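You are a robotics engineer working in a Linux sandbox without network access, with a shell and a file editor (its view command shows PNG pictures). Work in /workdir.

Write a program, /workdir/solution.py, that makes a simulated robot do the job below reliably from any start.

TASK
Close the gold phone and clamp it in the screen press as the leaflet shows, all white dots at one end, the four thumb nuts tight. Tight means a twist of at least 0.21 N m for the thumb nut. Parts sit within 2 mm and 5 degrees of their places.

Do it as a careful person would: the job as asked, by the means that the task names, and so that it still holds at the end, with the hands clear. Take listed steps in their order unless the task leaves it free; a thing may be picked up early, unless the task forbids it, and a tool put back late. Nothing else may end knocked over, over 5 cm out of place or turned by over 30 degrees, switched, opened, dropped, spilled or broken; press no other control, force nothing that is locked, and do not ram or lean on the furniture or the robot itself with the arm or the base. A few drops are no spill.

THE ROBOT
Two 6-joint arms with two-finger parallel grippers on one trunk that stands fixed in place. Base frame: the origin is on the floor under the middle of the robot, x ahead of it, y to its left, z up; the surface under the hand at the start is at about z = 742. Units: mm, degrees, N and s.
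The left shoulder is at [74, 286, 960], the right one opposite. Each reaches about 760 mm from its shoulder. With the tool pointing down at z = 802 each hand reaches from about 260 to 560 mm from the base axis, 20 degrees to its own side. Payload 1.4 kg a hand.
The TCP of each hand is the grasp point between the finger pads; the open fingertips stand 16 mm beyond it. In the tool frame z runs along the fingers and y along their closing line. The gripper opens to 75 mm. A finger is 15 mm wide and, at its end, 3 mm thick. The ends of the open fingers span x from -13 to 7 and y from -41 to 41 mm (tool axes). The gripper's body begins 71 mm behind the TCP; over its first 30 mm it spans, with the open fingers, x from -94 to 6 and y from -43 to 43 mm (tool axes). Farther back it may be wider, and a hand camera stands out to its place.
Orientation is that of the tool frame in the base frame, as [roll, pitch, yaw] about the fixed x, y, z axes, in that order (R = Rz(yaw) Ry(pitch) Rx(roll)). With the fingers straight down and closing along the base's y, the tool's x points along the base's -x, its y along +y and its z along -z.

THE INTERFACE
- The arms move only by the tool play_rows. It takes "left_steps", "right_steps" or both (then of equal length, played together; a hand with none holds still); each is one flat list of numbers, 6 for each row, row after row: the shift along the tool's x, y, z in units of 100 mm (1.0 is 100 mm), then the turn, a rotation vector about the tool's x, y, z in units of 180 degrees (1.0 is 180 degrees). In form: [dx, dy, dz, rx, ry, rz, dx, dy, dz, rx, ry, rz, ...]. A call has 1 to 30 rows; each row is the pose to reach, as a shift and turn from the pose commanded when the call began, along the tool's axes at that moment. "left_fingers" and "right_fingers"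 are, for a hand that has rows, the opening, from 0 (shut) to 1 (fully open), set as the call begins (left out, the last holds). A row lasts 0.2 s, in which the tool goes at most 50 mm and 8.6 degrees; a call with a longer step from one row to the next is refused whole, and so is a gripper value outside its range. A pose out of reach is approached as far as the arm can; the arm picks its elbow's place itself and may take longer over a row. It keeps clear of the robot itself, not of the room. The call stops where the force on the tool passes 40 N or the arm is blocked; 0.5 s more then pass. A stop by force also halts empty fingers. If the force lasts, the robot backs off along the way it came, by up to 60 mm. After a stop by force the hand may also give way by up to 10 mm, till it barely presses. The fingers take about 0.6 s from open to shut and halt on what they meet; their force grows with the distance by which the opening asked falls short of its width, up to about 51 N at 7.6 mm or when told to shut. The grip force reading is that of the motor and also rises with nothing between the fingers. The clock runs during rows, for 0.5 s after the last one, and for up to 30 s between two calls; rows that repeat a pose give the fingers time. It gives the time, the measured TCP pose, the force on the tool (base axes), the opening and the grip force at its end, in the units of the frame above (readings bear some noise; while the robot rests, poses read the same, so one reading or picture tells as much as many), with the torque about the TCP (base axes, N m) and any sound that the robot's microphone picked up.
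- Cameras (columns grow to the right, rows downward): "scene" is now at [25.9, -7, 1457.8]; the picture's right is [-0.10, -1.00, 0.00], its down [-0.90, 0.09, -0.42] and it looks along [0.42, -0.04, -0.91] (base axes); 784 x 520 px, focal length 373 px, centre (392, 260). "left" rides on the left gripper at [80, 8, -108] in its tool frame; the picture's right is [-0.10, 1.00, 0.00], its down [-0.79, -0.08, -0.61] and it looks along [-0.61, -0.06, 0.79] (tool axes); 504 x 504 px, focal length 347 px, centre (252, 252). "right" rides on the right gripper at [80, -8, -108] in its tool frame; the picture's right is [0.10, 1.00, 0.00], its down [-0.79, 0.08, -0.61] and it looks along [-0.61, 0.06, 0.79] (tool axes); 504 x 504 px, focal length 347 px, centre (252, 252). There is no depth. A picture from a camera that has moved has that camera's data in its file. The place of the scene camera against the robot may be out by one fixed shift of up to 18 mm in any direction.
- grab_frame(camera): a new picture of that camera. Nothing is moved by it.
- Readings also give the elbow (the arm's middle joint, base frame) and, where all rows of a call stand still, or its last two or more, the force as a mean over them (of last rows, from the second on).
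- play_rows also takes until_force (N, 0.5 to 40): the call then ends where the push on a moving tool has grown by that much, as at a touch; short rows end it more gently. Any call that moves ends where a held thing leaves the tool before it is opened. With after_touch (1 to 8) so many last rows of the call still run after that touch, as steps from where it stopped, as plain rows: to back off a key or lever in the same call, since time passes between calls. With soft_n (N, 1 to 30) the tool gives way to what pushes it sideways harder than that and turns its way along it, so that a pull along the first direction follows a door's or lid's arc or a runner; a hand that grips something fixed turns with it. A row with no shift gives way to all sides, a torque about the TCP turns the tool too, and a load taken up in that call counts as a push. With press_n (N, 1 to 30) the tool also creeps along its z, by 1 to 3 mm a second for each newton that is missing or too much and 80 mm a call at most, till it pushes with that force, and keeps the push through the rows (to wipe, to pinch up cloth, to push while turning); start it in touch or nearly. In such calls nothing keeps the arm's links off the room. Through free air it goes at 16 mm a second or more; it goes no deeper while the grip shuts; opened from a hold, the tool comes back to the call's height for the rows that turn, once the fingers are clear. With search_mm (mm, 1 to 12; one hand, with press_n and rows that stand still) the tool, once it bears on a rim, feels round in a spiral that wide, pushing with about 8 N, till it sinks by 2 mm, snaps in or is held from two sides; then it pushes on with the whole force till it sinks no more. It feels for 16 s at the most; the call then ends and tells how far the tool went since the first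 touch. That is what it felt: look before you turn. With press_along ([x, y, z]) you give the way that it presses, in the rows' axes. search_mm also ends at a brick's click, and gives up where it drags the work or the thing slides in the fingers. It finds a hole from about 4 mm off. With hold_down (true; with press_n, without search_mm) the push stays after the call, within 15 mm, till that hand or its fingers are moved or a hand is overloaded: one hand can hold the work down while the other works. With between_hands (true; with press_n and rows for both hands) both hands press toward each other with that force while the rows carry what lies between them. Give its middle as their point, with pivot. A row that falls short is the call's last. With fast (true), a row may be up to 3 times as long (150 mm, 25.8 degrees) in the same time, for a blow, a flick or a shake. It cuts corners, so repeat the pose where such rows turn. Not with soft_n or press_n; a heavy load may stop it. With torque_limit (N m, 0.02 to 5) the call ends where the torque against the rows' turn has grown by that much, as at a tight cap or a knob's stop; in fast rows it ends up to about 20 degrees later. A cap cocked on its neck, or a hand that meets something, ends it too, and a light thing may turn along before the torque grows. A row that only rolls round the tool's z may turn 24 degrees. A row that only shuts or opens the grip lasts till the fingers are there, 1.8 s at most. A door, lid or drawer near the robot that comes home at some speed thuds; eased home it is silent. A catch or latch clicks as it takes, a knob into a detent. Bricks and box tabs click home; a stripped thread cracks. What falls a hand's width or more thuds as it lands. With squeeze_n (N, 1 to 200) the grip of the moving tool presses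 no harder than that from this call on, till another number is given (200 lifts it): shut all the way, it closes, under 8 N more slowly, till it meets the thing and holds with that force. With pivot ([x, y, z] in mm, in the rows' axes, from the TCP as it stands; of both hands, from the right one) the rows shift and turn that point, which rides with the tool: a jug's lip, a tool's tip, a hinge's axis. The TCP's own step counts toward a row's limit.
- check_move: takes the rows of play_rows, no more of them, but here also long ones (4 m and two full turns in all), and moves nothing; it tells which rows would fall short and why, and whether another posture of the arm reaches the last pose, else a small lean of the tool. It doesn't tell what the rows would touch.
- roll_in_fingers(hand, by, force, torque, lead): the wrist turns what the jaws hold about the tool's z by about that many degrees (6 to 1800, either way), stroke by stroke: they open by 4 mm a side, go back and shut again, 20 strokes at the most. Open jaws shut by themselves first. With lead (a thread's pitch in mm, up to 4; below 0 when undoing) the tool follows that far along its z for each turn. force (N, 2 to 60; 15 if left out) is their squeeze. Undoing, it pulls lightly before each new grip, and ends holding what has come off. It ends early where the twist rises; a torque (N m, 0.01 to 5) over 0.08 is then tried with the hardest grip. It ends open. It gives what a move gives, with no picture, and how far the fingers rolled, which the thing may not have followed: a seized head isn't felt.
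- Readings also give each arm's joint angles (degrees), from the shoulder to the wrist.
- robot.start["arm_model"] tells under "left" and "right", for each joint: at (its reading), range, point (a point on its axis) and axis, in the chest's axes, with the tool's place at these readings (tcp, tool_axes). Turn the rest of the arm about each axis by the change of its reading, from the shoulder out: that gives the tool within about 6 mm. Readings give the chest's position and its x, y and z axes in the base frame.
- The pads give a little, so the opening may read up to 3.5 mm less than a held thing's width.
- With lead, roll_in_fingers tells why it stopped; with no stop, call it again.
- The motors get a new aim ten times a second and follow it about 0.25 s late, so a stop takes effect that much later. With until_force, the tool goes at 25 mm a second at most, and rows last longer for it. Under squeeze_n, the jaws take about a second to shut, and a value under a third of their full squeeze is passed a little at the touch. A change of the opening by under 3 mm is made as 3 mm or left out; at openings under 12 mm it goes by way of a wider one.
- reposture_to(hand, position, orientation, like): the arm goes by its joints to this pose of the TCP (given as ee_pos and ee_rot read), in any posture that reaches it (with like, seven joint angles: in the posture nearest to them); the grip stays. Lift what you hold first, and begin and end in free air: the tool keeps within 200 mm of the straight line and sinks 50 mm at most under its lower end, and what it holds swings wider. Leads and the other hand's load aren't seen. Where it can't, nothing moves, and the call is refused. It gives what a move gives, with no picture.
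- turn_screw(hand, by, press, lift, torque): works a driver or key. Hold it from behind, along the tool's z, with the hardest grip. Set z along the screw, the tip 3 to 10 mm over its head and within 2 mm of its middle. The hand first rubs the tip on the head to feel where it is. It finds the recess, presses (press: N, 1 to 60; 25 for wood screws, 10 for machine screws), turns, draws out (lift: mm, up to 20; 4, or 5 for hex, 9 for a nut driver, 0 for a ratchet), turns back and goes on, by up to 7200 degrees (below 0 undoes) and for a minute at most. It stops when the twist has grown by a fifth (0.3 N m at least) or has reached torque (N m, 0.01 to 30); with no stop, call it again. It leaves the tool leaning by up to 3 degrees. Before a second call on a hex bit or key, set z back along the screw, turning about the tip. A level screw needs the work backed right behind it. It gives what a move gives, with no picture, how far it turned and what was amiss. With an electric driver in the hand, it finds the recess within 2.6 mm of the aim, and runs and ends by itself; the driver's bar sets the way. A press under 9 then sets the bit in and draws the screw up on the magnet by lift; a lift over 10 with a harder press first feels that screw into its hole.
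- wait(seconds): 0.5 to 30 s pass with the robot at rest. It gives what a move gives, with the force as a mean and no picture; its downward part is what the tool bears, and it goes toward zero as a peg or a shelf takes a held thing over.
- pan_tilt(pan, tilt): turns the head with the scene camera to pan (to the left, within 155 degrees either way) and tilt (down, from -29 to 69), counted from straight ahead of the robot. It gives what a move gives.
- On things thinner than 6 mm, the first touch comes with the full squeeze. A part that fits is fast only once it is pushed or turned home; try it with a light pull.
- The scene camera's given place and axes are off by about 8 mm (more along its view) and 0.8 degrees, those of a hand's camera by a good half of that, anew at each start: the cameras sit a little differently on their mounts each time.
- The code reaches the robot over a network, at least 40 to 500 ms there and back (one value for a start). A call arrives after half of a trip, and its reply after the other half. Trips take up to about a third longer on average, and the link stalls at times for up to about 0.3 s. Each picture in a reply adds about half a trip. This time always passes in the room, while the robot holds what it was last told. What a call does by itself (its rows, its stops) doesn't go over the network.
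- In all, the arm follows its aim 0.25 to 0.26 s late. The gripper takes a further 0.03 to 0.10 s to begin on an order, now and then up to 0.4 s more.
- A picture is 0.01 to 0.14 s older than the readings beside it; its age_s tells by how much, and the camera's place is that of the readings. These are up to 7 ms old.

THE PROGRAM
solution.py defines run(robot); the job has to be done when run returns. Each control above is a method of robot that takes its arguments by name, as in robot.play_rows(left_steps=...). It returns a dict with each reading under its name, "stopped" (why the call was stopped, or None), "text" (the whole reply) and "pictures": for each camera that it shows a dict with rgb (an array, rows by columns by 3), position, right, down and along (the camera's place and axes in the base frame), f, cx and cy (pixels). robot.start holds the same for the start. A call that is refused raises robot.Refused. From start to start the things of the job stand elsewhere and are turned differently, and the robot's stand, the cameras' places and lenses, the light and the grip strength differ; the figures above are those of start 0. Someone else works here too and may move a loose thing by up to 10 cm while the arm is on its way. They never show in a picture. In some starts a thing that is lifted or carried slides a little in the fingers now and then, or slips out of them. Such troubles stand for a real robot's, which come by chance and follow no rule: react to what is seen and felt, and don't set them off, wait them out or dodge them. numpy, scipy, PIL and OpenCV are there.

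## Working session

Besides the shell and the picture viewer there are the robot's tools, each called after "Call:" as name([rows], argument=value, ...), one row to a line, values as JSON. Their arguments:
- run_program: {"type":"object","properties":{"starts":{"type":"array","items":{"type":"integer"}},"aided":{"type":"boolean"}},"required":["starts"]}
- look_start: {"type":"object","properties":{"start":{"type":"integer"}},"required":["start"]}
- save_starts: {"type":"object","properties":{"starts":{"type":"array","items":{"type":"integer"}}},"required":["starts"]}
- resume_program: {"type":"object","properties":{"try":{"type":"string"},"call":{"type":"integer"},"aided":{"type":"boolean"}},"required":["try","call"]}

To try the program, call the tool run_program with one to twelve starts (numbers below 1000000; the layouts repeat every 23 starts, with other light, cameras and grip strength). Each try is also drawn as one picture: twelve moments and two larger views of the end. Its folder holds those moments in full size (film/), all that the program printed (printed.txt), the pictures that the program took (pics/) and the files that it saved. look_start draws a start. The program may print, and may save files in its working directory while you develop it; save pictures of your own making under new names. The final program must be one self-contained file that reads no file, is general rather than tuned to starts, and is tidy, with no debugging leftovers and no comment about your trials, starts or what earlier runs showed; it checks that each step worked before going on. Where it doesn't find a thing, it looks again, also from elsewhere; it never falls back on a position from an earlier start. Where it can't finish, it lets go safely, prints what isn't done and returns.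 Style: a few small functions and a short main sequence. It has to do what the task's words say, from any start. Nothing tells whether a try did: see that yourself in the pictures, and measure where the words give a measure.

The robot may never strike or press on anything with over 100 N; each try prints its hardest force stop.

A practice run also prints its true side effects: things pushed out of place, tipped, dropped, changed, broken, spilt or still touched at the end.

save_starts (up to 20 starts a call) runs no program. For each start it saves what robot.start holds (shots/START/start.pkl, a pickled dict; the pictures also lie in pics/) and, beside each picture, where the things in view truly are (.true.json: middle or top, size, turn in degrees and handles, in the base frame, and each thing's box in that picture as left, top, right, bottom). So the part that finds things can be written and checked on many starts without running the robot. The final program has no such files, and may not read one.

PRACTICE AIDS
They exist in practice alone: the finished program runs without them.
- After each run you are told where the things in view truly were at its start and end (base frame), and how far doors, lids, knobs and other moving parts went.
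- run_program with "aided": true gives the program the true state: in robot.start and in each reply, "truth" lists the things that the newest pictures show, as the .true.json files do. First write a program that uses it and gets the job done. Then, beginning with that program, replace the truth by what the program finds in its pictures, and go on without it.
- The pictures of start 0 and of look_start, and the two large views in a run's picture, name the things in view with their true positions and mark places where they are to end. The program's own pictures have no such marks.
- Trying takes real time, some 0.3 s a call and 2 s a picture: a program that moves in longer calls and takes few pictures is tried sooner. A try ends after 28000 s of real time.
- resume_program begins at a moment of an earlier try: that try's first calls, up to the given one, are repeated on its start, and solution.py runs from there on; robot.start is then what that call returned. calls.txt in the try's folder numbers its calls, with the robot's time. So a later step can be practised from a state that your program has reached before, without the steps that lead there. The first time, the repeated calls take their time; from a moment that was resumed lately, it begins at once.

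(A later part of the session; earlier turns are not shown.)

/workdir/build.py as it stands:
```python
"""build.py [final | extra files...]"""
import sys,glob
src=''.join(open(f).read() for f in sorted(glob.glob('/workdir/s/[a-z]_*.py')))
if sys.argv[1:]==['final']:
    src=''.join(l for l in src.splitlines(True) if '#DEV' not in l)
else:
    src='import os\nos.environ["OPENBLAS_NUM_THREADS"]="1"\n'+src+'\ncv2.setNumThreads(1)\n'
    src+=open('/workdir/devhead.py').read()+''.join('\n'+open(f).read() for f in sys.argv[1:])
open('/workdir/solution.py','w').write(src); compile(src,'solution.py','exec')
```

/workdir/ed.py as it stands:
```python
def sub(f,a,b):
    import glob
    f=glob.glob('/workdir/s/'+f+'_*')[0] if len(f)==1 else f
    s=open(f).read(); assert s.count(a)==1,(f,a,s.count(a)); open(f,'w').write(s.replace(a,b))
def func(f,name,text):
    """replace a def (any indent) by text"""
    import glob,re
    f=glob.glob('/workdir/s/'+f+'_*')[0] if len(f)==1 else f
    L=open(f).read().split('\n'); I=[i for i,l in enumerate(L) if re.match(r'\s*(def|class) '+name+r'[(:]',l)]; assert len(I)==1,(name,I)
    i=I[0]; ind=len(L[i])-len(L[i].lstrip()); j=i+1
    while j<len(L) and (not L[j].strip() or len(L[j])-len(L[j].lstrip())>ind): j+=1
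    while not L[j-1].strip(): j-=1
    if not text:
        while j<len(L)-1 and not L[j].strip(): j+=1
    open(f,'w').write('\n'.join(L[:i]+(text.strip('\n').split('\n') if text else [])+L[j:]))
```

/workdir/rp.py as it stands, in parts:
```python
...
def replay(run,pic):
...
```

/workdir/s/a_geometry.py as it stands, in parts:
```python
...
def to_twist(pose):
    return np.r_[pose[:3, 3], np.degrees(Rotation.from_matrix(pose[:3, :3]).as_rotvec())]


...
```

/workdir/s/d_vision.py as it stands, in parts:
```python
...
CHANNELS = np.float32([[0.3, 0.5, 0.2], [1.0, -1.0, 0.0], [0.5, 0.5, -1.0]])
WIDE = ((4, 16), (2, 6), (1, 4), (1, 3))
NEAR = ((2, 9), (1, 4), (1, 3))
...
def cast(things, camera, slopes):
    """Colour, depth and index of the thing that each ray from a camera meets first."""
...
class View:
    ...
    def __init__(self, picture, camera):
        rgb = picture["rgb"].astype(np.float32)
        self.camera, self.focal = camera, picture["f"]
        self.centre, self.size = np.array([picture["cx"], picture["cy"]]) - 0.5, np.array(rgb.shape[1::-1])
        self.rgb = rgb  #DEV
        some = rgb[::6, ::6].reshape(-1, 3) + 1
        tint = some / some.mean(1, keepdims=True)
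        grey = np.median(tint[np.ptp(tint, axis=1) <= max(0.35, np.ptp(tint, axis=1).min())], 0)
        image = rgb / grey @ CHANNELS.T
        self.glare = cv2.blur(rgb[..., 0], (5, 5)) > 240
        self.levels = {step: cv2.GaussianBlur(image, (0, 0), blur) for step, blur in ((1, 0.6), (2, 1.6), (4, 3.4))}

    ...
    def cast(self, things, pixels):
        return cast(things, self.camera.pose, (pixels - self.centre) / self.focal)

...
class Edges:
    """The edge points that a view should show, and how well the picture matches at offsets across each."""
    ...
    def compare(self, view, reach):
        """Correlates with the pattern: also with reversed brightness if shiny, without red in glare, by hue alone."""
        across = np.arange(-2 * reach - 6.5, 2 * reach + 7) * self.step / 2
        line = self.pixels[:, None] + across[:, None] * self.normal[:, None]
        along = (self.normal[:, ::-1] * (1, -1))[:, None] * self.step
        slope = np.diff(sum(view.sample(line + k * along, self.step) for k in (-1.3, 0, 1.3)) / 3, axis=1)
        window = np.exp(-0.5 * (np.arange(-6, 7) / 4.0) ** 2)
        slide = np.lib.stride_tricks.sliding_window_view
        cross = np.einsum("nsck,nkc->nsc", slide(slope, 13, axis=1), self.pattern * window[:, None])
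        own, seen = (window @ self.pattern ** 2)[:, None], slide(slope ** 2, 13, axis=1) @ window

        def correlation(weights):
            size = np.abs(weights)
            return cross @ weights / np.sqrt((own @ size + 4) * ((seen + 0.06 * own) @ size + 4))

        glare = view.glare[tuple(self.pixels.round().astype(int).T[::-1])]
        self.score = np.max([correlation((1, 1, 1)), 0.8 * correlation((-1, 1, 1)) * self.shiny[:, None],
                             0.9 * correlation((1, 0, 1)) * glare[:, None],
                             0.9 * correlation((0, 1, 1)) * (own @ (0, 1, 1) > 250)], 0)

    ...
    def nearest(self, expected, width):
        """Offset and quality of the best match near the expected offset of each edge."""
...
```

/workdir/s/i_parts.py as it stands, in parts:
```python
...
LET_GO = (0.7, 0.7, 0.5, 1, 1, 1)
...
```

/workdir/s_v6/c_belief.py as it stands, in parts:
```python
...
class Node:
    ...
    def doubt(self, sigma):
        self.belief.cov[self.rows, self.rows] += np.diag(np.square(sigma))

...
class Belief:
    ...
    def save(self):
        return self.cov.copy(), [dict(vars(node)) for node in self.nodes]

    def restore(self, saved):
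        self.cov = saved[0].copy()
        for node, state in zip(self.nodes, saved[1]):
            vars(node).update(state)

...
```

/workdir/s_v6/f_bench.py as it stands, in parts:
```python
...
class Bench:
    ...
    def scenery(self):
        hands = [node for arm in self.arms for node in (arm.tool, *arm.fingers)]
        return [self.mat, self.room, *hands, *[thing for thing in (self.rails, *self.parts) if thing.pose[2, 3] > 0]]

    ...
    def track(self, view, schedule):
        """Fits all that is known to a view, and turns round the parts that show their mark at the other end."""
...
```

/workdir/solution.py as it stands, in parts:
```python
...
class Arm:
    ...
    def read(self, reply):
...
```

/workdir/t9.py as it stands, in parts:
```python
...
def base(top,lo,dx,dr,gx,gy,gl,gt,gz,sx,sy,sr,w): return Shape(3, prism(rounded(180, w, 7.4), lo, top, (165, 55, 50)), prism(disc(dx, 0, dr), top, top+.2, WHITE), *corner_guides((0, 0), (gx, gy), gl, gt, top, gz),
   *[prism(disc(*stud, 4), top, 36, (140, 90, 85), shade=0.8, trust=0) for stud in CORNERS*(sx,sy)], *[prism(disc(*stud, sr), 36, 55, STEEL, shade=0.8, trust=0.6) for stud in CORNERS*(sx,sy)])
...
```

```bash
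cd /workdir && cat s/h_skills.py s/i_parts.py s/z_main.py
```

```text
# ---------------------------------------------------------------- looking round

HEAD_POSES = ((10, 55), (20, 60), (0, 50))
WRIST_POSES = ((0, 0, 0, 140), (20, 20, 50, 110), (-10, -20, -50, 110), (25, -15, 0, 100))


def travel(bench, arm, goal, load=None, wanted_gap=22.0):
    """Takes an arm round the obstacles to these joint angles, gently at both ends."""
    if arm.adrift:
        arm.renew_aim()
    speed = (35, 7.5) if load else (50, 14)
    path = np.vstack([arm.joints, arm.spaced([arm.joints, *route(bench, arm, np.array(goal), load, wanted_gap)], *speed)])
    setting_out, arriving = 0.6 * path[0] + 0.4 * path[1], path[-1] + np.outer((0.45, 0.15, 0), path[-2] - path[-1])
    arm.follow([setting_out, *path[1:-1], *arriving], *np.multiply(speed, 1.05))


def withdraw(arm, height=LIFT, **options):
    arm.follow([raised(arm, arm.tool.pose, height)], pace=10, **options)


def is_parked(arm):
    return np.abs(arm.joints - PARKED[arm.side]).max() < 5


def park(bench, arm):
    if not is_parked(arm):
        travel(bench, arm, PARKED[arm.side], wanted_gap=40)


def fold_arms(bench):
    """Takes the arms out of the head's view, drawing each in before it turns."""
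    for arm in bench.arms:
        arm.follow([np.r_[arm.joints[0], PARKED[arm.side][1:]], np.array(PARKED[arm.side])])


def hover(bench, arm, points, weights, wrist):
    """Takes a hand, with the wrist in a given pose, to where its camera shows most of some points."""
    lean, swing, roll, height = map(float, wrist)
    places = apply(bench.mat.pose, combinations(np.arange(-160, 120, 20), np.arange(-240, 200, 20), (height,)).T)
    poses = (shift(*places.T) @ turn(Z, bearing_of(arm.side, places))
             @ turn(Y, 180 - lean) @ turn(X, swing) @ turn(Z, roll))
    sights = apply(inv(poses @ arm.camera.local), points)
    off = norm(sights[..., :2] / np.maximum(sights[..., 2:], 1) - (0, -0.3), axis=-1)
    cost = 100 * strain(arm, obstacles(bench, arm, roomy=True), poses, FULL_OPENING, 70) - np.exp(-5 * off ** 2) @ weights
    park(bench, arm.other)
    if np.isfinite(cost.min()):
        travel(bench, arm, arm.solve(poses[cost.argmin()]), wanted_gap=50)


def views(bench, last_seen):
    """Views of the bench: from the head, then from the hands, first of where things were last seen."""
    for arm in bench.arms:
        park(bench, arm)
    for pan, down in HEAD_POSES:
        yield bench.overview(pan, down)
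    for point in (*last_seen, *apply(bench.mat.pose, 0.6 * bench.mat.shape.grid(2, 3, 0))):
        if point[2] > 0:
            arm = min(bench.arms, key=lambda one: abs(norm(point - SHOULDER[one.side]) - 450))
            hover(bench, arm, [point], [100], (15, 0, 0, 120))
            yield bench.picture(arm)


def is_plain(part):
    """Whether the last view left no doubt about a part."""
    return part.seen > WELL_SEEN and part.match > 0.85 and tilt(part.pose) < 15


def survey(bench, missing, strayed=False):
    """Looks round until the missing things are found."""
    for view in views(bench, [thing.pose[:3, 3] for thing in missing]):
        if bench.mat not in missing:
            bench.track(view, NEAR if view.camera is bench.head else WIDE)
        elif not bench.find(view, bench.mat, (450, 100, SURFACE), 300):
            continue
        for part in bench.parts:
            if part not in missing and part.parent is bench.room and part.seen > WELL_SEEN and part.match < GOOD_MATCH:
                bench.find(view, part, part.pose[:3, 3], 130)
        height = {"screen": RAIL_HEIGHT * (not strayed)}
        missing = [part for part in bench.parts if part in missing and not is_plain(part)
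                   and not bench.find(view, part, apply(bench.mat.pose, (0, 0, height.get(part.kind, 0))), 370, strayed)]
        dev_view(bench, view)  #DEV
        if not missing:
            return
    raise Trouble("not found: " + ", ".join(thing.kind for thing in missing))


def calibrate(bench, arm):
    """Looks at the parts with the wrist bent several ways, which teaches the arm's errors."""
    sizes = [norm(part.shape.half) for part in bench.parts]
    for wrist, opening in zip(WRIST_POSES, (FULL_OPENING, 25, 50, FULL_OPENING)):
        hover(bench, arm, [part.pose[:3, 3] for part in bench.parts], sizes, wrist)
        arm.grip(opening)
        view = bench.picture(arm)
        if wrist is WRIST_POSES[0]:
            align(view, [arm.tool, *arm.fingers], arm.fingers, NEAR)
        bench.track(view, WIDE)


# ---------------------------------------------------------------- moving parts

SQUEEZE = {"plate": 35.0, "nut": 20.0}
WEIGHT = {"plate": 2.5}
HELD = (0.7, 0.7, 0.2, 0.5, 0.5, 1.5)
SLIDING = (0.3, 0.3, 0.15, 0.4, 0.4, 0.5)
NUDGED = (0.4, 0.4, 0.0, 0.0, 0.0, 0.3)
LET_GO = (0.7, 0.7, 0.5, 1, 1, 1)
TOPPLED = 65.0


class Seat(NamedTuple):
    """A part's place on its parent, the height of the guides there, and how far beside and above it may be let go."""
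    offset: tuple
    guides: float
    play: float
    gap: float = 0.0


def hold_of(arm, part):
    return inv(part.pose) @ arm.tool.pose


def is_holding(arm, part):
    return -5 < arm.opening - width_in(part, hold_of(arm, part)) < 2


def misfit(part, place):
    """How far each corner of a part is from its place."""
    corners = part.shape.grid(2, 2, 0) * (part.kind != "nut")
    dev_log("  misfit", part.kind, to_twist(inv(place.pose) @ part.pose), part.match)  #DEV
    return apply(inv(place.pose) @ part.pose, corners) - corners


def sight(bench, arm, part, from_afar):
    """Looks at a part, and from afar seeks it near by if it fits poorly. It must not have moved much."""
    expected = part.pose
    part.doubt((3, 3, 0, 0, 0, 3))
    view = bench.look(arm, part)
    if from_afar and part.match < SURE_MATCH and part.parent is bench.room:
        bench.find(view, part, expected[:3, 3], 130, strayed=True)
    if part.kind == "nut":
        bench.check_side(view, part)
    change = to_twist(inv(expected) @ part.pose)
    missed = part.match < GOOD_MATCH - 0.1 and (from_afar or part.seen > WELL_SEEN)
    if missed or norm(change[:3]) > 15 or norm(change[3:]) > 12:
        raise Trouble(f"the {part.kind} is not where it was")


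def approach(bench, arm, part, hold, opening):
    """Brings the fingers, opened so far, from above to a pose on a part."""
    def check(from_afar):
        sight(bench, arm, part, from_afar)
        if np.isinf(strain(arm, obstacles(bench, arm, part), part.pose @ hold[None], opening - 4)).all():
            raise Trouble(f"the {part.kind} has to be taken another way")

    park(bench, arm.other)
    arm.grip(max(opening, 40))
    travel(bench, arm, vantage(bench, arm, part.pose @ hold))
    check(from_afar=True)
    if opening < 40:
        arm.grip(opening)
    travel(bench, arm, raised(arm, part.pose @ hold, LIFT))
    check(from_afar=False)
    arm.steer(shift(z=2) @ part.pose @ hold, 1.3, 2.5, tries=6)
    arm.steer(shift(z=-0.7) @ part.pose @ hold, 3, 0.9, tries=5)
    dev_log("  pick miss", arm.miss(part.pose @ hold))  #DEV


def pick(bench, arm, part, hold):
    hemmed_in = part.parent is not bench.room or in_phone(bench, part)
    approach(bench, arm, part, hold, width_in(part, hold) + (6 if hemmed_in else 14))
    arm.grip(0, SQUEEZE.get(part.kind, 17.0))
    dev_log("  grip", part.kind, width_in(part, hold), arm.opening)  #DEV
    if not is_holding(arm, part):
        raise Trouble(f"the {part.kind} was not gripped")
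    off = to_twist(inv(arm.tool.pose) @ part.pose @ hold)
    part.hang(arm.tool, from_twist(off * (1, 0, 1, 1, 1, part.kind in ROUND_WIDTH)) @ inv(hold), HELD)
    arm.hold, arm.weight = hold, WEIGHT.get(part.kind, 0.3)
    bench.look(arm, part)
    dev_log("  held", to_twist(inv(hold) @ hold_of(arm, part)), part.match)  #DEV
    withdraw(arm)


def push(bench, part, arm, start, move):
    """Pushes a part with the shut fingertips, and finds it again."""
    approach(bench, arm, part, start, 3)
    path = shift(*np.outer(move, (0.1, 0.4, 0.7, 1, 0.9))) @ shift(z=-4) @ part.pose @ start
    arm.follow(arm.solve(path), pace=5)
    withdraw(arm)
    survey(bench, [part], strayed=True)
    dev_mark(bench, "pushed")  #DEV


def check_press(bench):
    if bench.base.seen > WELL_SEEN and bench.base.match < 0.3:
        raise Trouble("the press is not where it was")


def watch(bench, arm, part):
    """Looks at the part in the hand, which may have slid, and at what it may have nudged."""
    if not is_holding(arm, part):
        raise Trouble(f"the {part.kind} has slipped out")
    part.doubt(SLIDING)
    for other in bench.parts:
        other.doubt(NUDGED if other is not part else EXACT)
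    bench.look(arm, part)


def lower(bench, arm, part, seat):
    """Lowers a held part past its guides until it is seen to be seated. If it sticks, tries nearer and farther too."""
    def over(height):
        return shift(*aside * np.cross(arm.tool.pose[:3, Y], (0, 0, 1))) @ bench.place.pose @ shift(z=height) @ hold_of(arm, part)

    entered, aside = max(seat.guides - 4, seat.guides / 3, seat.gap), 0.0
    travel(bench, arm, raised(arm, over(seat.guides), LIFT), part)
    dev_fault(bench, arm, part)  #DEV
    watch(bench, arm, part)
    for leeway, next_way in ((1.0, 0), (1.1, -1), (1.3, 1), (1.6, 0)):
        check_press(bench)
        arm.steer(over(seat.guides + 4), 2.5, 2.5)
        watch(bench, arm, part)
        arm.steer(over(seat.guides + 2), 0.6, 1.2, tries=8)
        arm.steer(over(entered), 0.7, 1.5, tries=5)
        stuck = arm.miss(over(entered))[Z] < -2.5
        if not stuck:
            arm.steer(over(seat.gap or -0.8), 2, 1, tries=5)
        watch(bench, arm, part)
        off, aside = misfit(part, bench.place), stuck * next_way * seat.play
        if max(np.abs(off[:, :2]).max() / seat.play, (off[:, Z].mean() - seat.gap) / (0.8 + 0.06 * seat.guides)) < leeway:
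            return
        if part.match < 0.3:
            break
    raise Trouble(f"the {part.kind} does not go down")


def let_go(arm):
    arm.weight = 0.0
    arm.follow([arm.solve(shift(z=8) @ arm.tool.pose)], pace=2.5, **arm.fingers_to(arm.opening + 6))
    withdraw(arm, LIFT - 8)


def put(bench, arm, part, seat):
    """Puts the part in the hand at the place that the bench has in mind."""
    lower(bench, arm, part, seat)
    part.hang(bench.place.parent, inv(bench.place.parent.pose) @ shift(z=-seat.gap) @ part.pose, LET_GO)
    let_go(arm)


def lay_down(bench, arm, part, spot):
    """Lays the part in the hand on a free spot."""
    travel(bench, arm, raised(arm, spot @ arm.hold, LIFT), part)
    watch(bench, arm, part)
    arm.steer(spot @ shift(z=3) @ arm.hold, 5, 2.5, tries=5)
    arm.steer(spot @ arm.hold, 6, 1.2, tries=5)
    watch(bench, arm, part)
    bench.lay(part, part.pose if tilt(part.pose) > TOPPLED else levelled(part.pose, spot[2, 3]))
    let_go(arm)


def turn_up(bench, part):
    """Turns a toppled part towards upright, or brings it to where that can be done. A flat one is left to tip over."""
    plan = plan_turn(bench, part)
    if not plan:
        return loosen(bench, part, may_clear=False)
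    arm, hold, release, spot = plan
    pick(bench, arm, part, hold)
    arm.hold = release
    lay_down(bench, arm, part, spot)
    if part.kind != "nut":
        survey(bench, [part], strayed=True)
    dev_mark(bench, "turned")  #DEV


def free_hand(bench, arm):
    """Empties a hand and lifts it clear. What it holds is set aside; what it has lost is taken to lie under it."""
    arm.rest()
    for part in bench.parts:
        if part.parent is arm.tool and is_holding(arm, part):
            spot = spot_for(bench, arm, part, arm.hold, arm.hold)
            if spot is None:
                raise Trouble(f"there is no room for the {part.kind}")
            withdraw(arm)
            return lay_down(bench, arm, part, spot)
        if part.parent is arm.tool:
            bench.lay(part, resting(part.shape, part.pose, bench.supports(part)))
            part.match = 0.0
    let_go(arm)


def recover(bench, part):
    """Frees the hands, and seeks the part at work and the press if they were not seen where they should be."""
    for arm in bench.arms:
        if not is_parked(arm):
            free_hand(bench, arm)
    lost = [thing for thing in (bench.base, part) if thing.match < GOOD_MATCH and (thing is part or thing.seen > WELL_SEEN)]
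    if lost:
        survey(bench, lost, strayed=True)


def persist(bench, part, step, tries):
    """Repeats a step, which is told how often it has been tried, until it gives a result."""
    trouble, bumps = None, 0
    for count in range(tries):
        try:
            if trouble:
                recover(bench, part)
            trouble = None
            if result := step(count):
                return result
        except Trouble as error:
            trouble, bumps = error, bumps + isinstance(error, Bump)
            dev_log("TROUBLE", trouble)  #DEV
            dev_mark(bench, "trouble")  #DEV
            if bumps > 2:
                break
    raise trouble or Trouble(f"the {part.kind} is not in its place")


def loosen(bench, part, may_clear):
    """Makes a part easier to hold: moves what is in the way, or else pushes it."""
    cost, plan = (0, plan_drag(bench, part)) if in_phone(bench, part) else plan_push(bench, part)
    if may_clear and cost > 0 and (other := in_the_way(bench, part, cost)):
        bring(bench, other, bench.room, free_spots(bench, other))
    elif plan:
        push(bench, part, *plan)
    else:
        raise Trouble(f"the {part.kind} cannot be reached")


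def is_seated(bench, arm, part, seat, leeway):
    bench.look(arm, part)
    off = misfit(part, bench.place)
    dev_mark(bench, part.kind)  #DEV
    excess = max(norm(off.mean(0)[:2]) - seat.play - 0.5, np.abs(off).max() - 3.5, off[:, Z].max() - 1.3 - 0.06 * seat.guides)
    return part.match > GOOD_MATCH - 0.3 * leeway and excess < leeway


def bring(bench, part, parent, places, seat=None):
    """Brings a part to one of its places on a parent, by way of free spots where the arms need that."""
    tried, bearable = [], AWKWARD
    dev_flip(bench, part)  #DEV

    def step(count):
        nonlocal bearable
        if tilt(part.pose) > TOPPLED:
            return turn_up(bench, part)
        if part.parent is bench.room and least_effort(bench, part) > bearable:
            bearable += 1
            return loosen(bench, part, may_clear=parent is not bench.room)
        bearable -= 1
        arm, hold, target, place = plan_transfer(bench, part, parent, places, tried)
        tried.append((arm, hold))
        pick(bench, arm, part, hold)
        bearable = AWKWARD
        if target is bench.room:
            lay_down(bench, arm, part, place)
            return parent is bench.room
        bench.place.hang(parent, place, EXACT)
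        put(bench, arm, part, seat)
        return is_seated(bench, arm, part, seat, leeway=0.07 * count)

    persist(bench, part, step, tries=20)


def fit(bench, part, parent, seat):
    """Fits a part into a seat on a parent, with the parent's heading."""
    headings = np.arange(0, 360, max(30, SYMMETRY.get(part.kind, 360)))
    bring(bench, part, parent, shift(*seat.offset) @ turn(Z, headings), seat)


def close_phone(bench, screen, phone):
    """Fits the screen. As it hides the phone, it goes by where the open phone was seen in the press."""
    seat = Seat((0, 0, 6.3), guides=1, play=0.9)
    bring(bench, screen, bench.base, inv(bench.base.pose) @ phone.pose @ shift(*seat.offset)[None], seat)


def cover(bench, pad, screen):
    """Lays a pad on the screen, midway between the screen's middle and that of the press."""
    x, y, _ = apply(inv(bench.base.pose), screen.pose[:3, 3]) / 2
    fit(bench, pad, bench.base, Seat((x, y, 31), guides=0, play=0.8, gap=1.5))


# ---------------------------------------------------------------- the job

def get_ready(bench):
    fold_arms(bench)
    survey(bench, [bench.mat, *bench.parts])
    for arm in bench.arms[::-1]:
        calibrate(bench, arm)
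    bench.rails.hang(bench.room, levelled(bench.screen.pose, SURFACE), EXACT)
    dev_mark(bench, "calibrated")  #DEV


def leaflet(bench):
    """The steps in their order. Each part gets the heading of the base, which puts all white dots at one end."""
    base, plate, pad, second_pad, screen, phone, battery, *nuts, board = bench.parts
    return [("finding the parts", get_ready),
            ("first pad", fit, pad, base, Seat((0, 0, 16.5), guides=8, play=1.3)),
            ("phone", fit, phone, base, Seat((0, 0, 21.7), guides=3, play=1.3)),
            ("board", fit, board, phone, Seat((*BOARD_POCKET, 1.3), guides=1.5, play=0.9)),
            ("battery", fit, battery, phone, Seat((*BATTERY_POCKET, 1.3), guides=1.5, play=0.9)),
            ("screen", close_phone, screen, phone),
            ("second pad", cover, second_pad, screen),
            ("plate", fit, plate, base, Seat((0, 0, 36), guides=19, play=1.3, gap=1.5)),
            *[("a nut", fit_nut, nut, stud) for nut, stud in zip(nuts, STUDS[[0, 2, 1, 3]])],
            ("tightening the nuts", tighten_all, nuts)]


def stand_clear(bench):
    for arm in bench.arms:
        try:
            if any(part.parent is arm.tool for part in bench.parts) or arm.tool.pose[2, 3] < SURFACE + 80:
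                free_hand(bench, arm)
            park(bench, arm)
        except (Trouble, bench.robot.Refused) as trouble:
            print(f"The {arm.side} hand is not clear: {trouble}.")


def run(robot):
    robot = DevRobot(robot)  #DEV
    bench = Bench(robot)
    steps = leaflet(bench)
    dev_resume(bench, steps)  #DEV
    for done, (_, action, *details) in enumerate(steps):
        _DEV["left"] = len(steps) - done + _DEV.get("cut", 0)  #DEV
        try:
            action(bench, *details)
        except (Trouble, robot.Refused) as trouble:
            print(f"Stopped: {trouble}. Not done:", ", ".join(step[0] for step in steps[done:]))
            break
    stand_clear(bench)
    bench.overview(*HEAD_POSES[0])  #DEV
    dev_mark(bench, "end")  #DEV
```

```bash
cd /workdir && cat > t45.py <<'EOF'
from rp import *
run=sys.argv[1]
for i in map(int,sys.argv[2:]):
    b,v,tr=replay(run,i); pad=b.parts[3]
    out=[]
    for sched in (NEAR,WIDE):
        s=b.belief.save(); pad.doubt((4,4,1.5,3,3,6) if sched is WIDE else LET_GO); b.base.doubt((.5,.5,.5,.3,.3,.3))
        b.track(v,sched); out.append('%.2f base %.2f %s'%(pad.match,b.base.match,to_twist(inv(b.base.pose)@pad.pose)[:3])); b.belief.restore(s)
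    print(i,*out,sep=' | ')
EOF
python3 t45.py 042_start60 71 72 73 74 75 76 77 79 81 2>&1 | tail -20
```

```text
71 | 0.30 base 0.92 [ -1.05 -10.1   62.87] | 0.88 base 0.96 [-0.78 -4.58 61.22]
72 | 0.93 base 1.00 [-0.46 -2.56 33.17] | 0.93 base 1.00 [-0.47 -2.59 33.23]
73 | 0.83 base 0.97 [ 0.62  1.01 32.69] | 0.83 base 0.97 [ 0.62  1.01 32.57]
74 | 0.80 base 0.97 [ 0.61  1.06 32.75] | 0.80 base 0.97 [ 0.58  1.05 32.66]
75 | 0.82 base 0.95 [-0.47  0.29 32.94] | 0.81 base 0.96 [-0.49  0.29 32.8 ]
76 | 0.66 base 0.95 [-0.72  0.22 31.35] | 0.66 base 0.93 [-0.09  0.18 30.5 ]
77 | 0.45 base 0.93 [-0.57  0.29 31.68] | 0.47 base 0.93 [-0.48  0.22 30.86]
79 | 0.43 base 0.93 [-0.63  0.02 31.49] | 0.42 base 0.93 [-0.52  0.2  30.42]
81 | 0.42 base 0.93 [-0.55  0.01 31.48] | 0.40 base 0.92 [-0.5   0.21 30.44]
```

```bash
cd /workdir && cat > t46.py <<'EOF'
from rp import *
b,v,tr=replay(sys.argv[1],int(sys.argv[2])); pad=b.parts[3]
pad.doubt(LET_GO); b.base.doubt((.5,.5,.5,.3,.3,.3)); b.track(v,NEAR)
T=b.scenery(); E=Edges(v,T,[pad],1,3); off,q=E.nearest(np.zeros(len(E.owner)),1)
for k in range(0,len(q),12):
    line=E.pixels[k]+np.arange(-3,4)[:,None]*E.normal[k]
    seen=cv2.remap(v.rgb,*np.float32(line.T[:,None]),cv2.INTER_LINEAR)[0]
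    ex=v.cast(T,line)[0]@np.linalg.inv(CHANNELS.T)
    print(k,E.pixels[k].round(),'off %.1f q %.2f sc %.2f w %.2f'%(off[k],q[k],E.score[k,4:9].max(),E.weight[k]))
    print('   seen',' '.join('%3d,%3d,%3d'%tuple(c) for c in seen)); print('   exp ',' '.join('%3d,%3d,%3d'%tuple(c) for c in ex))
EOF
python3 t46.py 042_start60 79 2>&1 | tail -45
```

```text
0 [214.  28.] off -1.3 q 0.50 sc 0.57 w 0.20
   seen 255,203,121 234,166,101 229,153,112 157, 98, 76 120, 77, 62  99, 64, 52  70, 42, 29
   exp  234, 94, 44 234, 94, 44 234, 94, 44 164, 54, 49 164, 54, 49 164, 54, 49  29, 29, 29
12 [267.  26.] off -0.7 q 0.00 sc 0.25 w 0.21
   seen 254,199,114 255,189,114 243,158,104 172, 73, 40 228,117, 94 250,129,106 247,122,100
   exp  234, 94, 44 234, 94, 44 234, 94, 44 164, 54, 49 164, 54, 49 164, 54, 49 164, 54, 49
24 [263.  27.] off 2.3 q 0.00 sc 0.18 w 0.63
   seen 255,129,108 247,123,101 213, 91, 63 217,109, 69 242,157, 95 255,200,121 254,191,105
   exp  164, 54, 49 164, 54, 49 164, 54, 49 176, 71, 33 234, 94, 44 234, 94, 44 234, 94, 44
36 [208.  30.] off -0.1 q 0.78 sc 0.67 w 0.63
   seen 253,197,107 254,204,122 249,185,122 209,140,100 163, 99, 77 154, 95, 80 152,100, 85
   exp  234, 94, 44 234, 94, 44 234, 94, 44 176, 71, 33 164, 54, 49 164, 54, 49 164, 54, 49
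48 [216. 187.] off -0.5 q 0.40 sc 0.54 w 0.90
   seen 254,183, 95 254,182, 96 255,181,107 239,118, 68 237, 92, 61 248, 95, 71 248, 95, 73
   exp  234, 94, 44 234, 94, 44 234, 94, 44 164, 54, 49 164, 54, 49 164, 54, 49 164, 54, 49
60 [212. 146.] off -0.4 q 0.32 sc 0.51 w 0.98
   seen 254,192,103 255,193,109 251,175,104 244,125, 76 245,106, 73 253,106, 80 253,106, 82
   exp  234, 94, 44 234, 94, 44 234, 94, 44 164, 54, 49 164, 54, 49 164, 54, 49 164, 54, 49
72 [207.  98.] off -0.3 q 0.64 sc 0.62 w 1.00
   seen 254,195,105 255,196,110 255,183,108 247,146, 91 246,123, 87 253,122, 95 254,122, 97
   exp  234, 94, 44 234, 94, 44 234, 94, 44 164, 54, 49 164, 54, 49 164, 54, 49 164, 54, 49
84 [203.  34.] off -0.2 q 0.48 sc 0.57 w 1.00
   seen 254,193,105 254,197,115 244,171,110 169, 99, 64 113, 57, 38  78, 33, 21  66, 29, 20
   exp  234, 94, 44 234, 94, 44 234, 94, 44 164, 54, 49  27, 27, 27  27, 27, 27  29, 29, 29
96 [296. 184.] off -0.1 q 0.00 sc 0.40 w 0.91
   seen 202, 76, 56 200, 75, 53 195, 74, 41 227,121, 67 255,168, 92 255,175, 88 255,175, 86
   exp  164, 54, 49 164, 54, 49 164, 54, 49 164, 54, 49 234, 94, 44 234, 94, 44 234, 94, 44
108 [299. 143.] off 0.3 q 0.41 sc 0.54 w 0.98
   seen 249, 98, 75 243, 95, 71 236, 96, 64 242,127, 76 255,176,103 255,193,107 255,192,103
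   exp  164, 54, 49 164, 54, 49 164, 54, 49 164, 54, 49 234, 94, 44 234, 94, 44 234, 94, 44
120 [301.  95.] off 0.6 q 0.50 sc 0.58 w 1.00
   seen 254,116, 92 254,116, 92 250,118, 88 238,123, 75 253,177,105 255,200,115 255,202,110
   exp  164, 54, 49 164, 54, 49 164, 54, 49 164, 54, 49 234, 94, 44 234, 94, 44 234, 94, 44
132 [222. 217.] off -0.6 q 0.66 sc 0.63 w 0.96
   seen 255,173, 87 255,174, 91 253,167, 96 244,120, 69 247,104, 70 252,101, 75 253,101, 76
   exp  234, 94, 44 234, 94, 44 234, 94, 44 164, 54, 49 164, 54, 49 164, 54, 49 164, 54, 49
144 [259. 218.] off 0.2 q 0.51 sc 0.58 w 1.00
   seen 254, 96, 73 251, 97, 71 237, 96, 60 247,133, 78 255,165, 92 255,171, 88 255,172, 86
   exp  164, 54, 49 164, 54, 49 164, 54, 49 164, 54, 49 234, 94, 44 234, 94, 44 234, 94, 44
156 [295.  26.] off -0.2 q 0.64 sc 0.62 w 0.20
   seen  94, 53, 40 136, 81, 67 140, 74, 54 169, 93, 60 246,169,113 254,202,126 255,206,119
   exp  164, 54, 49 164, 54, 49 164, 54, 49 164, 54, 49 234, 94, 44 234, 94, 44 234, 94, 44
```

```bash
cd /workdir && cat > /tmp/e.py <<'EOF'
from ed import *
sub('d','0.9 * correlation((1, 0, 1)) * glare[:, None]','0.9 * correlation((1, 0, 0)) * glare[:, None]')
sub('d','''"""Correlates with the pattern: also with reversed brightness if shiny, without red in glare, by hue alone."""''','''"""Correlates with the pattern; also with brightness reversed if shiny, by it alone in glare, by hue alone."""''')
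EOF
PYTHONPATH=. python3 /tmp/e.py; python3 t45.py 042_start60 71 72 73 74 75 76 77 79 81 2>&1 | tail -20
```

```text
71 | 0.29 base 0.92 [ -0.99 -10.01  62.77] | 0.92 base 0.95 [-0.9  -4.72 60.8 ]
72 | 0.94 base 0.99 [-0.46 -2.54 33.14] | 0.94 base 0.98 [-0.51 -2.54 33.22]
73 | 0.90 base 0.97 [ 0.55  0.9  32.46] | 0.90 base 0.97 [ 0.57  0.91 32.21]
74 | 0.84 base 0.97 [ 0.55  0.97 32.55] | 0.87 base 0.97 [ 0.49  0.95 32.29]
75 | 0.86 base 0.96 [-0.57  0.21 32.66] | 0.86 base 0.96 [-0.61  0.2  32.4 ]
76 | 0.69 base 0.95 [-0.76  0.11 31.07] | 0.72 base 0.95 [-0.9   0.08 30.24]
77 | 0.61 base 0.93 [-0.53  0.27 31.51] | 0.63 base 0.93 [-0.34  0.16 30.04]
79 | 0.71 base 0.93 [-0.58 -0.06 31.34] | 0.70 base 0.93 [-0.39  0.11 29.72]
81 | 0.70 base 0.93 [-0.56 -0.14 31.36] | 0.70 base 0.93 [-0.32  0.12 29.73]
```

```bash
cd /workdir && cat > /tmp/e.py <<'EOF'
from ed import *
sub('d','self.glare = cv2.blur(rgb[..., 0], (5, 5)) > 240','red, _, blue = cv2.split(cv2.blur(rgb, (5, 5)))\n        self.glare = (red > 240) & (blue < 190)')
EOF
PYTHONPATH=. python3 /tmp/e.py; python3 t45.py 042_start60 71 77 79 2>&1 | tail -20; cat resume.txt faults.txt limit.txt; cat devhead.py | head -120
```

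```text
71 | 0.29 base 0.92 [ -0.99 -10.01  62.77] | 0.92 base 0.95 [-0.9  -4.72 60.8 ]
77 | 0.61 base 0.93 [-0.53  0.27 31.51] | 0.63 base 0.93 [-0.34  0.16 30.04]
79 | 0.71 base 0.93 [-0.58 -0.06 31.34] | 0.70 base 0.93 [-0.38  0.11 29.72]
{59:('038_start59:186',1,1),60:('038_start60:228',0,2),65:('038_start65:123',0,1)}
{}
3000


import pickle as _pk, time as _tm, os as _os
np.set_printoptions(precision=2, suppress=True, linewidth=200)
_DEV = dict(calls=0, pics=0, t=0.0, truth=None)
def _fmt(a):
    if isinstance(a, (float, np.floating)): return '%.2f' % a
    return str(a)
def dev_log(*a):
    with open('log.txt', 'a') as f: f.write('[%d %.0fs] ' % (_DEV['calls'], _DEV['t']) + ' '.join(_fmt(x) for x in a) + '\n')
def dev_view(bench, view):
    dev_log('  pic', _DEV['pics'], ' '.join('%s:%.2f/%.0f' % (t.kind[:5], t.match, t.seen) for t in bench.scenery() if t.seen > 5 and (t.kind != 'robot' or t.parent is view.camera.parent)))
    with open('views.pkl', 'ab') as f:
        _pk.dump(dict(call=_DEV['calls'], pic=_DEV['pics'], camera=view.camera.pose, things=[(t.kind if t.kind != 'robot' else {id(PALM): 'palm', id(DECK): 'deck', id(FINGERS[1]): 'f1', id(FINGERS[-1]): 'f-1'}[id(t.shape)], t.pose, t.match, t.seen, bench.belief.nodes.index(t), t.parent and bench.belief.nodes.index(t.parent)) for t in bench.scenery()]), f)
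def dev_state(bench):
    N = bench.belief.nodes
    return dict(cov=bench.belief.cov.astype(np.float64), nodes=[(n.parent and N.index(n.parent), n.local, n.error) for n in N], arms=[{k: v for k, v in a.__dict__.items() if isinstance(v, (np.ndarray, float, int))} for a in bench.arms], dev=dict(_DEV), wound=[n.wound for n in N])
def dev_load(bench, s):
    N = bench.belief.nodes
    bench.belief.cov = s['cov'].copy()
    for n, (p, l, e) in zip(N, s['nodes']): n.parent, n.local, n.error = (None if p is None else N[p]), l, e
    for n, w in zip(N, s.get('wound', [])): n.wound = w
    for a, d in zip(bench.arms, s['arms']): a.__dict__.update(d)
    _DEV.update(s['dev'])
def dev_mark(bench, name):
    dev_log('MARK', name)
    _pk.dump(dev_state(bench), open('mark_%d.pkl' % _DEV['calls'], 'wb'))
class DevRobot:
    def __init__(s, robot):
        s._r, s.start, s.Refused = robot, robot.start, robot.Refused
        if robot.start.get('time_s'):
            s.start = {**_pk.load(open('/workdir/shots/0/start.pkl', 'rb')), 'time_s': 1}
        with open('calls.pkl', 'ab') as f: _pk.dump(('start', {}, dict(robot.start), 0), f)
    def __getattr__(s, name):
        def call(**kw):
            if _os.path.exists('/workdir/STOP') or _os.path.exists('STOP') or _DEV['t'] > float(open('/workdir/limit.txt').read()): raise RuntimeError('dev cut-off')
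            r = getattr(s._r, name)(**kw)
            _DEV['calls'] += 1; _DEV['t'] = r.get('time_s', _DEV['t']); _DEV['pics'] += name == 'grab_frame'
            s.last = r
            d = dict(r); d['pictures'] = {k: {**p, 'rgb': cv2.imencode('.png', p['rgb'], [cv2.IMWRITE_PNG_COMPRESSION, 1])[1]} for k, p in r.get('pictures', {}).items()}
            with open('calls.pkl', 'ab') as f: _pk.dump((name, kw, d, _DEV['calls']), f)
            if r.get('stopped'): dev_log('STOPPED', r['stopped'])
            for line in r.get('text', '').split('\n'):
                if 'heard' in line or 'out of reach' in line: dev_log('TEXT', line[:300])
            return r
        return call

def dev_resume(bench, steps):
    if not bench.robot.start.get('time_s'): return False
    path, skip, count = eval(open('/workdir/resume.txt').read())[int(__import__('re').search(r'start(\d+)', _os.getcwd()).group(1))]; path = '/workdir/runs/%s/mark_%s.pkl' % tuple(path.split(':'))
    dev_load(bench, _pk.load(open(path, 'rb')))
    del steps[:len(steps) - _DEV['left'] + int(skip)]
    for arm in bench.arms: arm.adrift = arm.side in (bench.robot._r.start.get('stopped') or '')
    _DEV['cut'] = max(0, len(steps) - count); del steps[count:]
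    for part in bench.parts:
        if any(part.parent is arm.tool for arm in bench.arms): recover(bench, part)
    return True

def dev_truth(robot, nut):
    A = robot.last.get('truth') or []
    T = [t for t in A if t['name'] == 'thumb nut']
    if not T: return ''
    t = min(T, key=lambda t: norm(nut.pose[:2, 3] - t['centre'][:2]))
    return 'true yaw %d z %d %s' % (t['yaw'], t['centre'][2], t['foot_top_z']) + ''.join(' plate %s %d %s' % (p['centre'][:2], p['yaw'], p['foot_top_z']) for p in A if p['name'] == 'press plate')


def dev_fault(bench, arm, part):
    start = int(_os.getcwd().split('start')[-1]); key = 'fault%d' % bench.parts.index(part)
    plan = eval(open('/workdir/faults.txt').read()).get(start, '')
    if part.kind not in plan or _DEV.get(key): return
    _DEV[key] = 1; rng = np.random.default_rng([start, bench.parts.index(part)])
    off = rng.uniform(-35, 35, 2) + (bench.base.pose[:2, 3] - part.pose[:2, 3]) * 0.3
    arm.follow([arm.solve(shift(z=15) @ arm.tool.pose), arm.solve(shift(*off, 20) @ arm.tool.pose @ turn(Z, rng.uniform(-20, 20)))])
    arm.grip(75); arm.rest(); dev_log('FAULT', part.kind, off)


def dev_find(bench, part, belief, match, likeness):
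    s = belief[1][bench.belief.nodes.index(part)]; p = s['local'] @ s['error']
    if match > 0.5: dev_log('  find', part.kind, p[:3, 3], heading(p), tilt(p), match, s['seen'], likeness)


def dev_flip(bench, part):
    global turns_of
    start = int(_os.getcwd().split('start')[-1]); key = 'flip%d' % bench.parts.index(part)
    if part.kind.upper() not in eval(open('/workdir/faults.txt').read()).get(start, '') or _DEV.get(key): return
    _DEV[key] = 1; real = turns_of
    def fake(p, pose):
        h, e, poor = real(p, pose); return h, e, poor + 60 * e[:, 2, 2]
    turns_of = fake
    try: turn_up(bench, part)
    except Trouble as e: dev_log('flip trouble', e)
    turns_of = real; dev_log('FAULT flipped', part.kind); dev_mark(bench, 'flipped')
```

```bash
cd /workdir && cp -r s s_v7 && python3 build.py && python3 -c "import ast;ast.parse(open('solution.py').read())" && df -h /workdir | tail -1
```

```text
/dev/vda        252G   11G   71G  14% /
```

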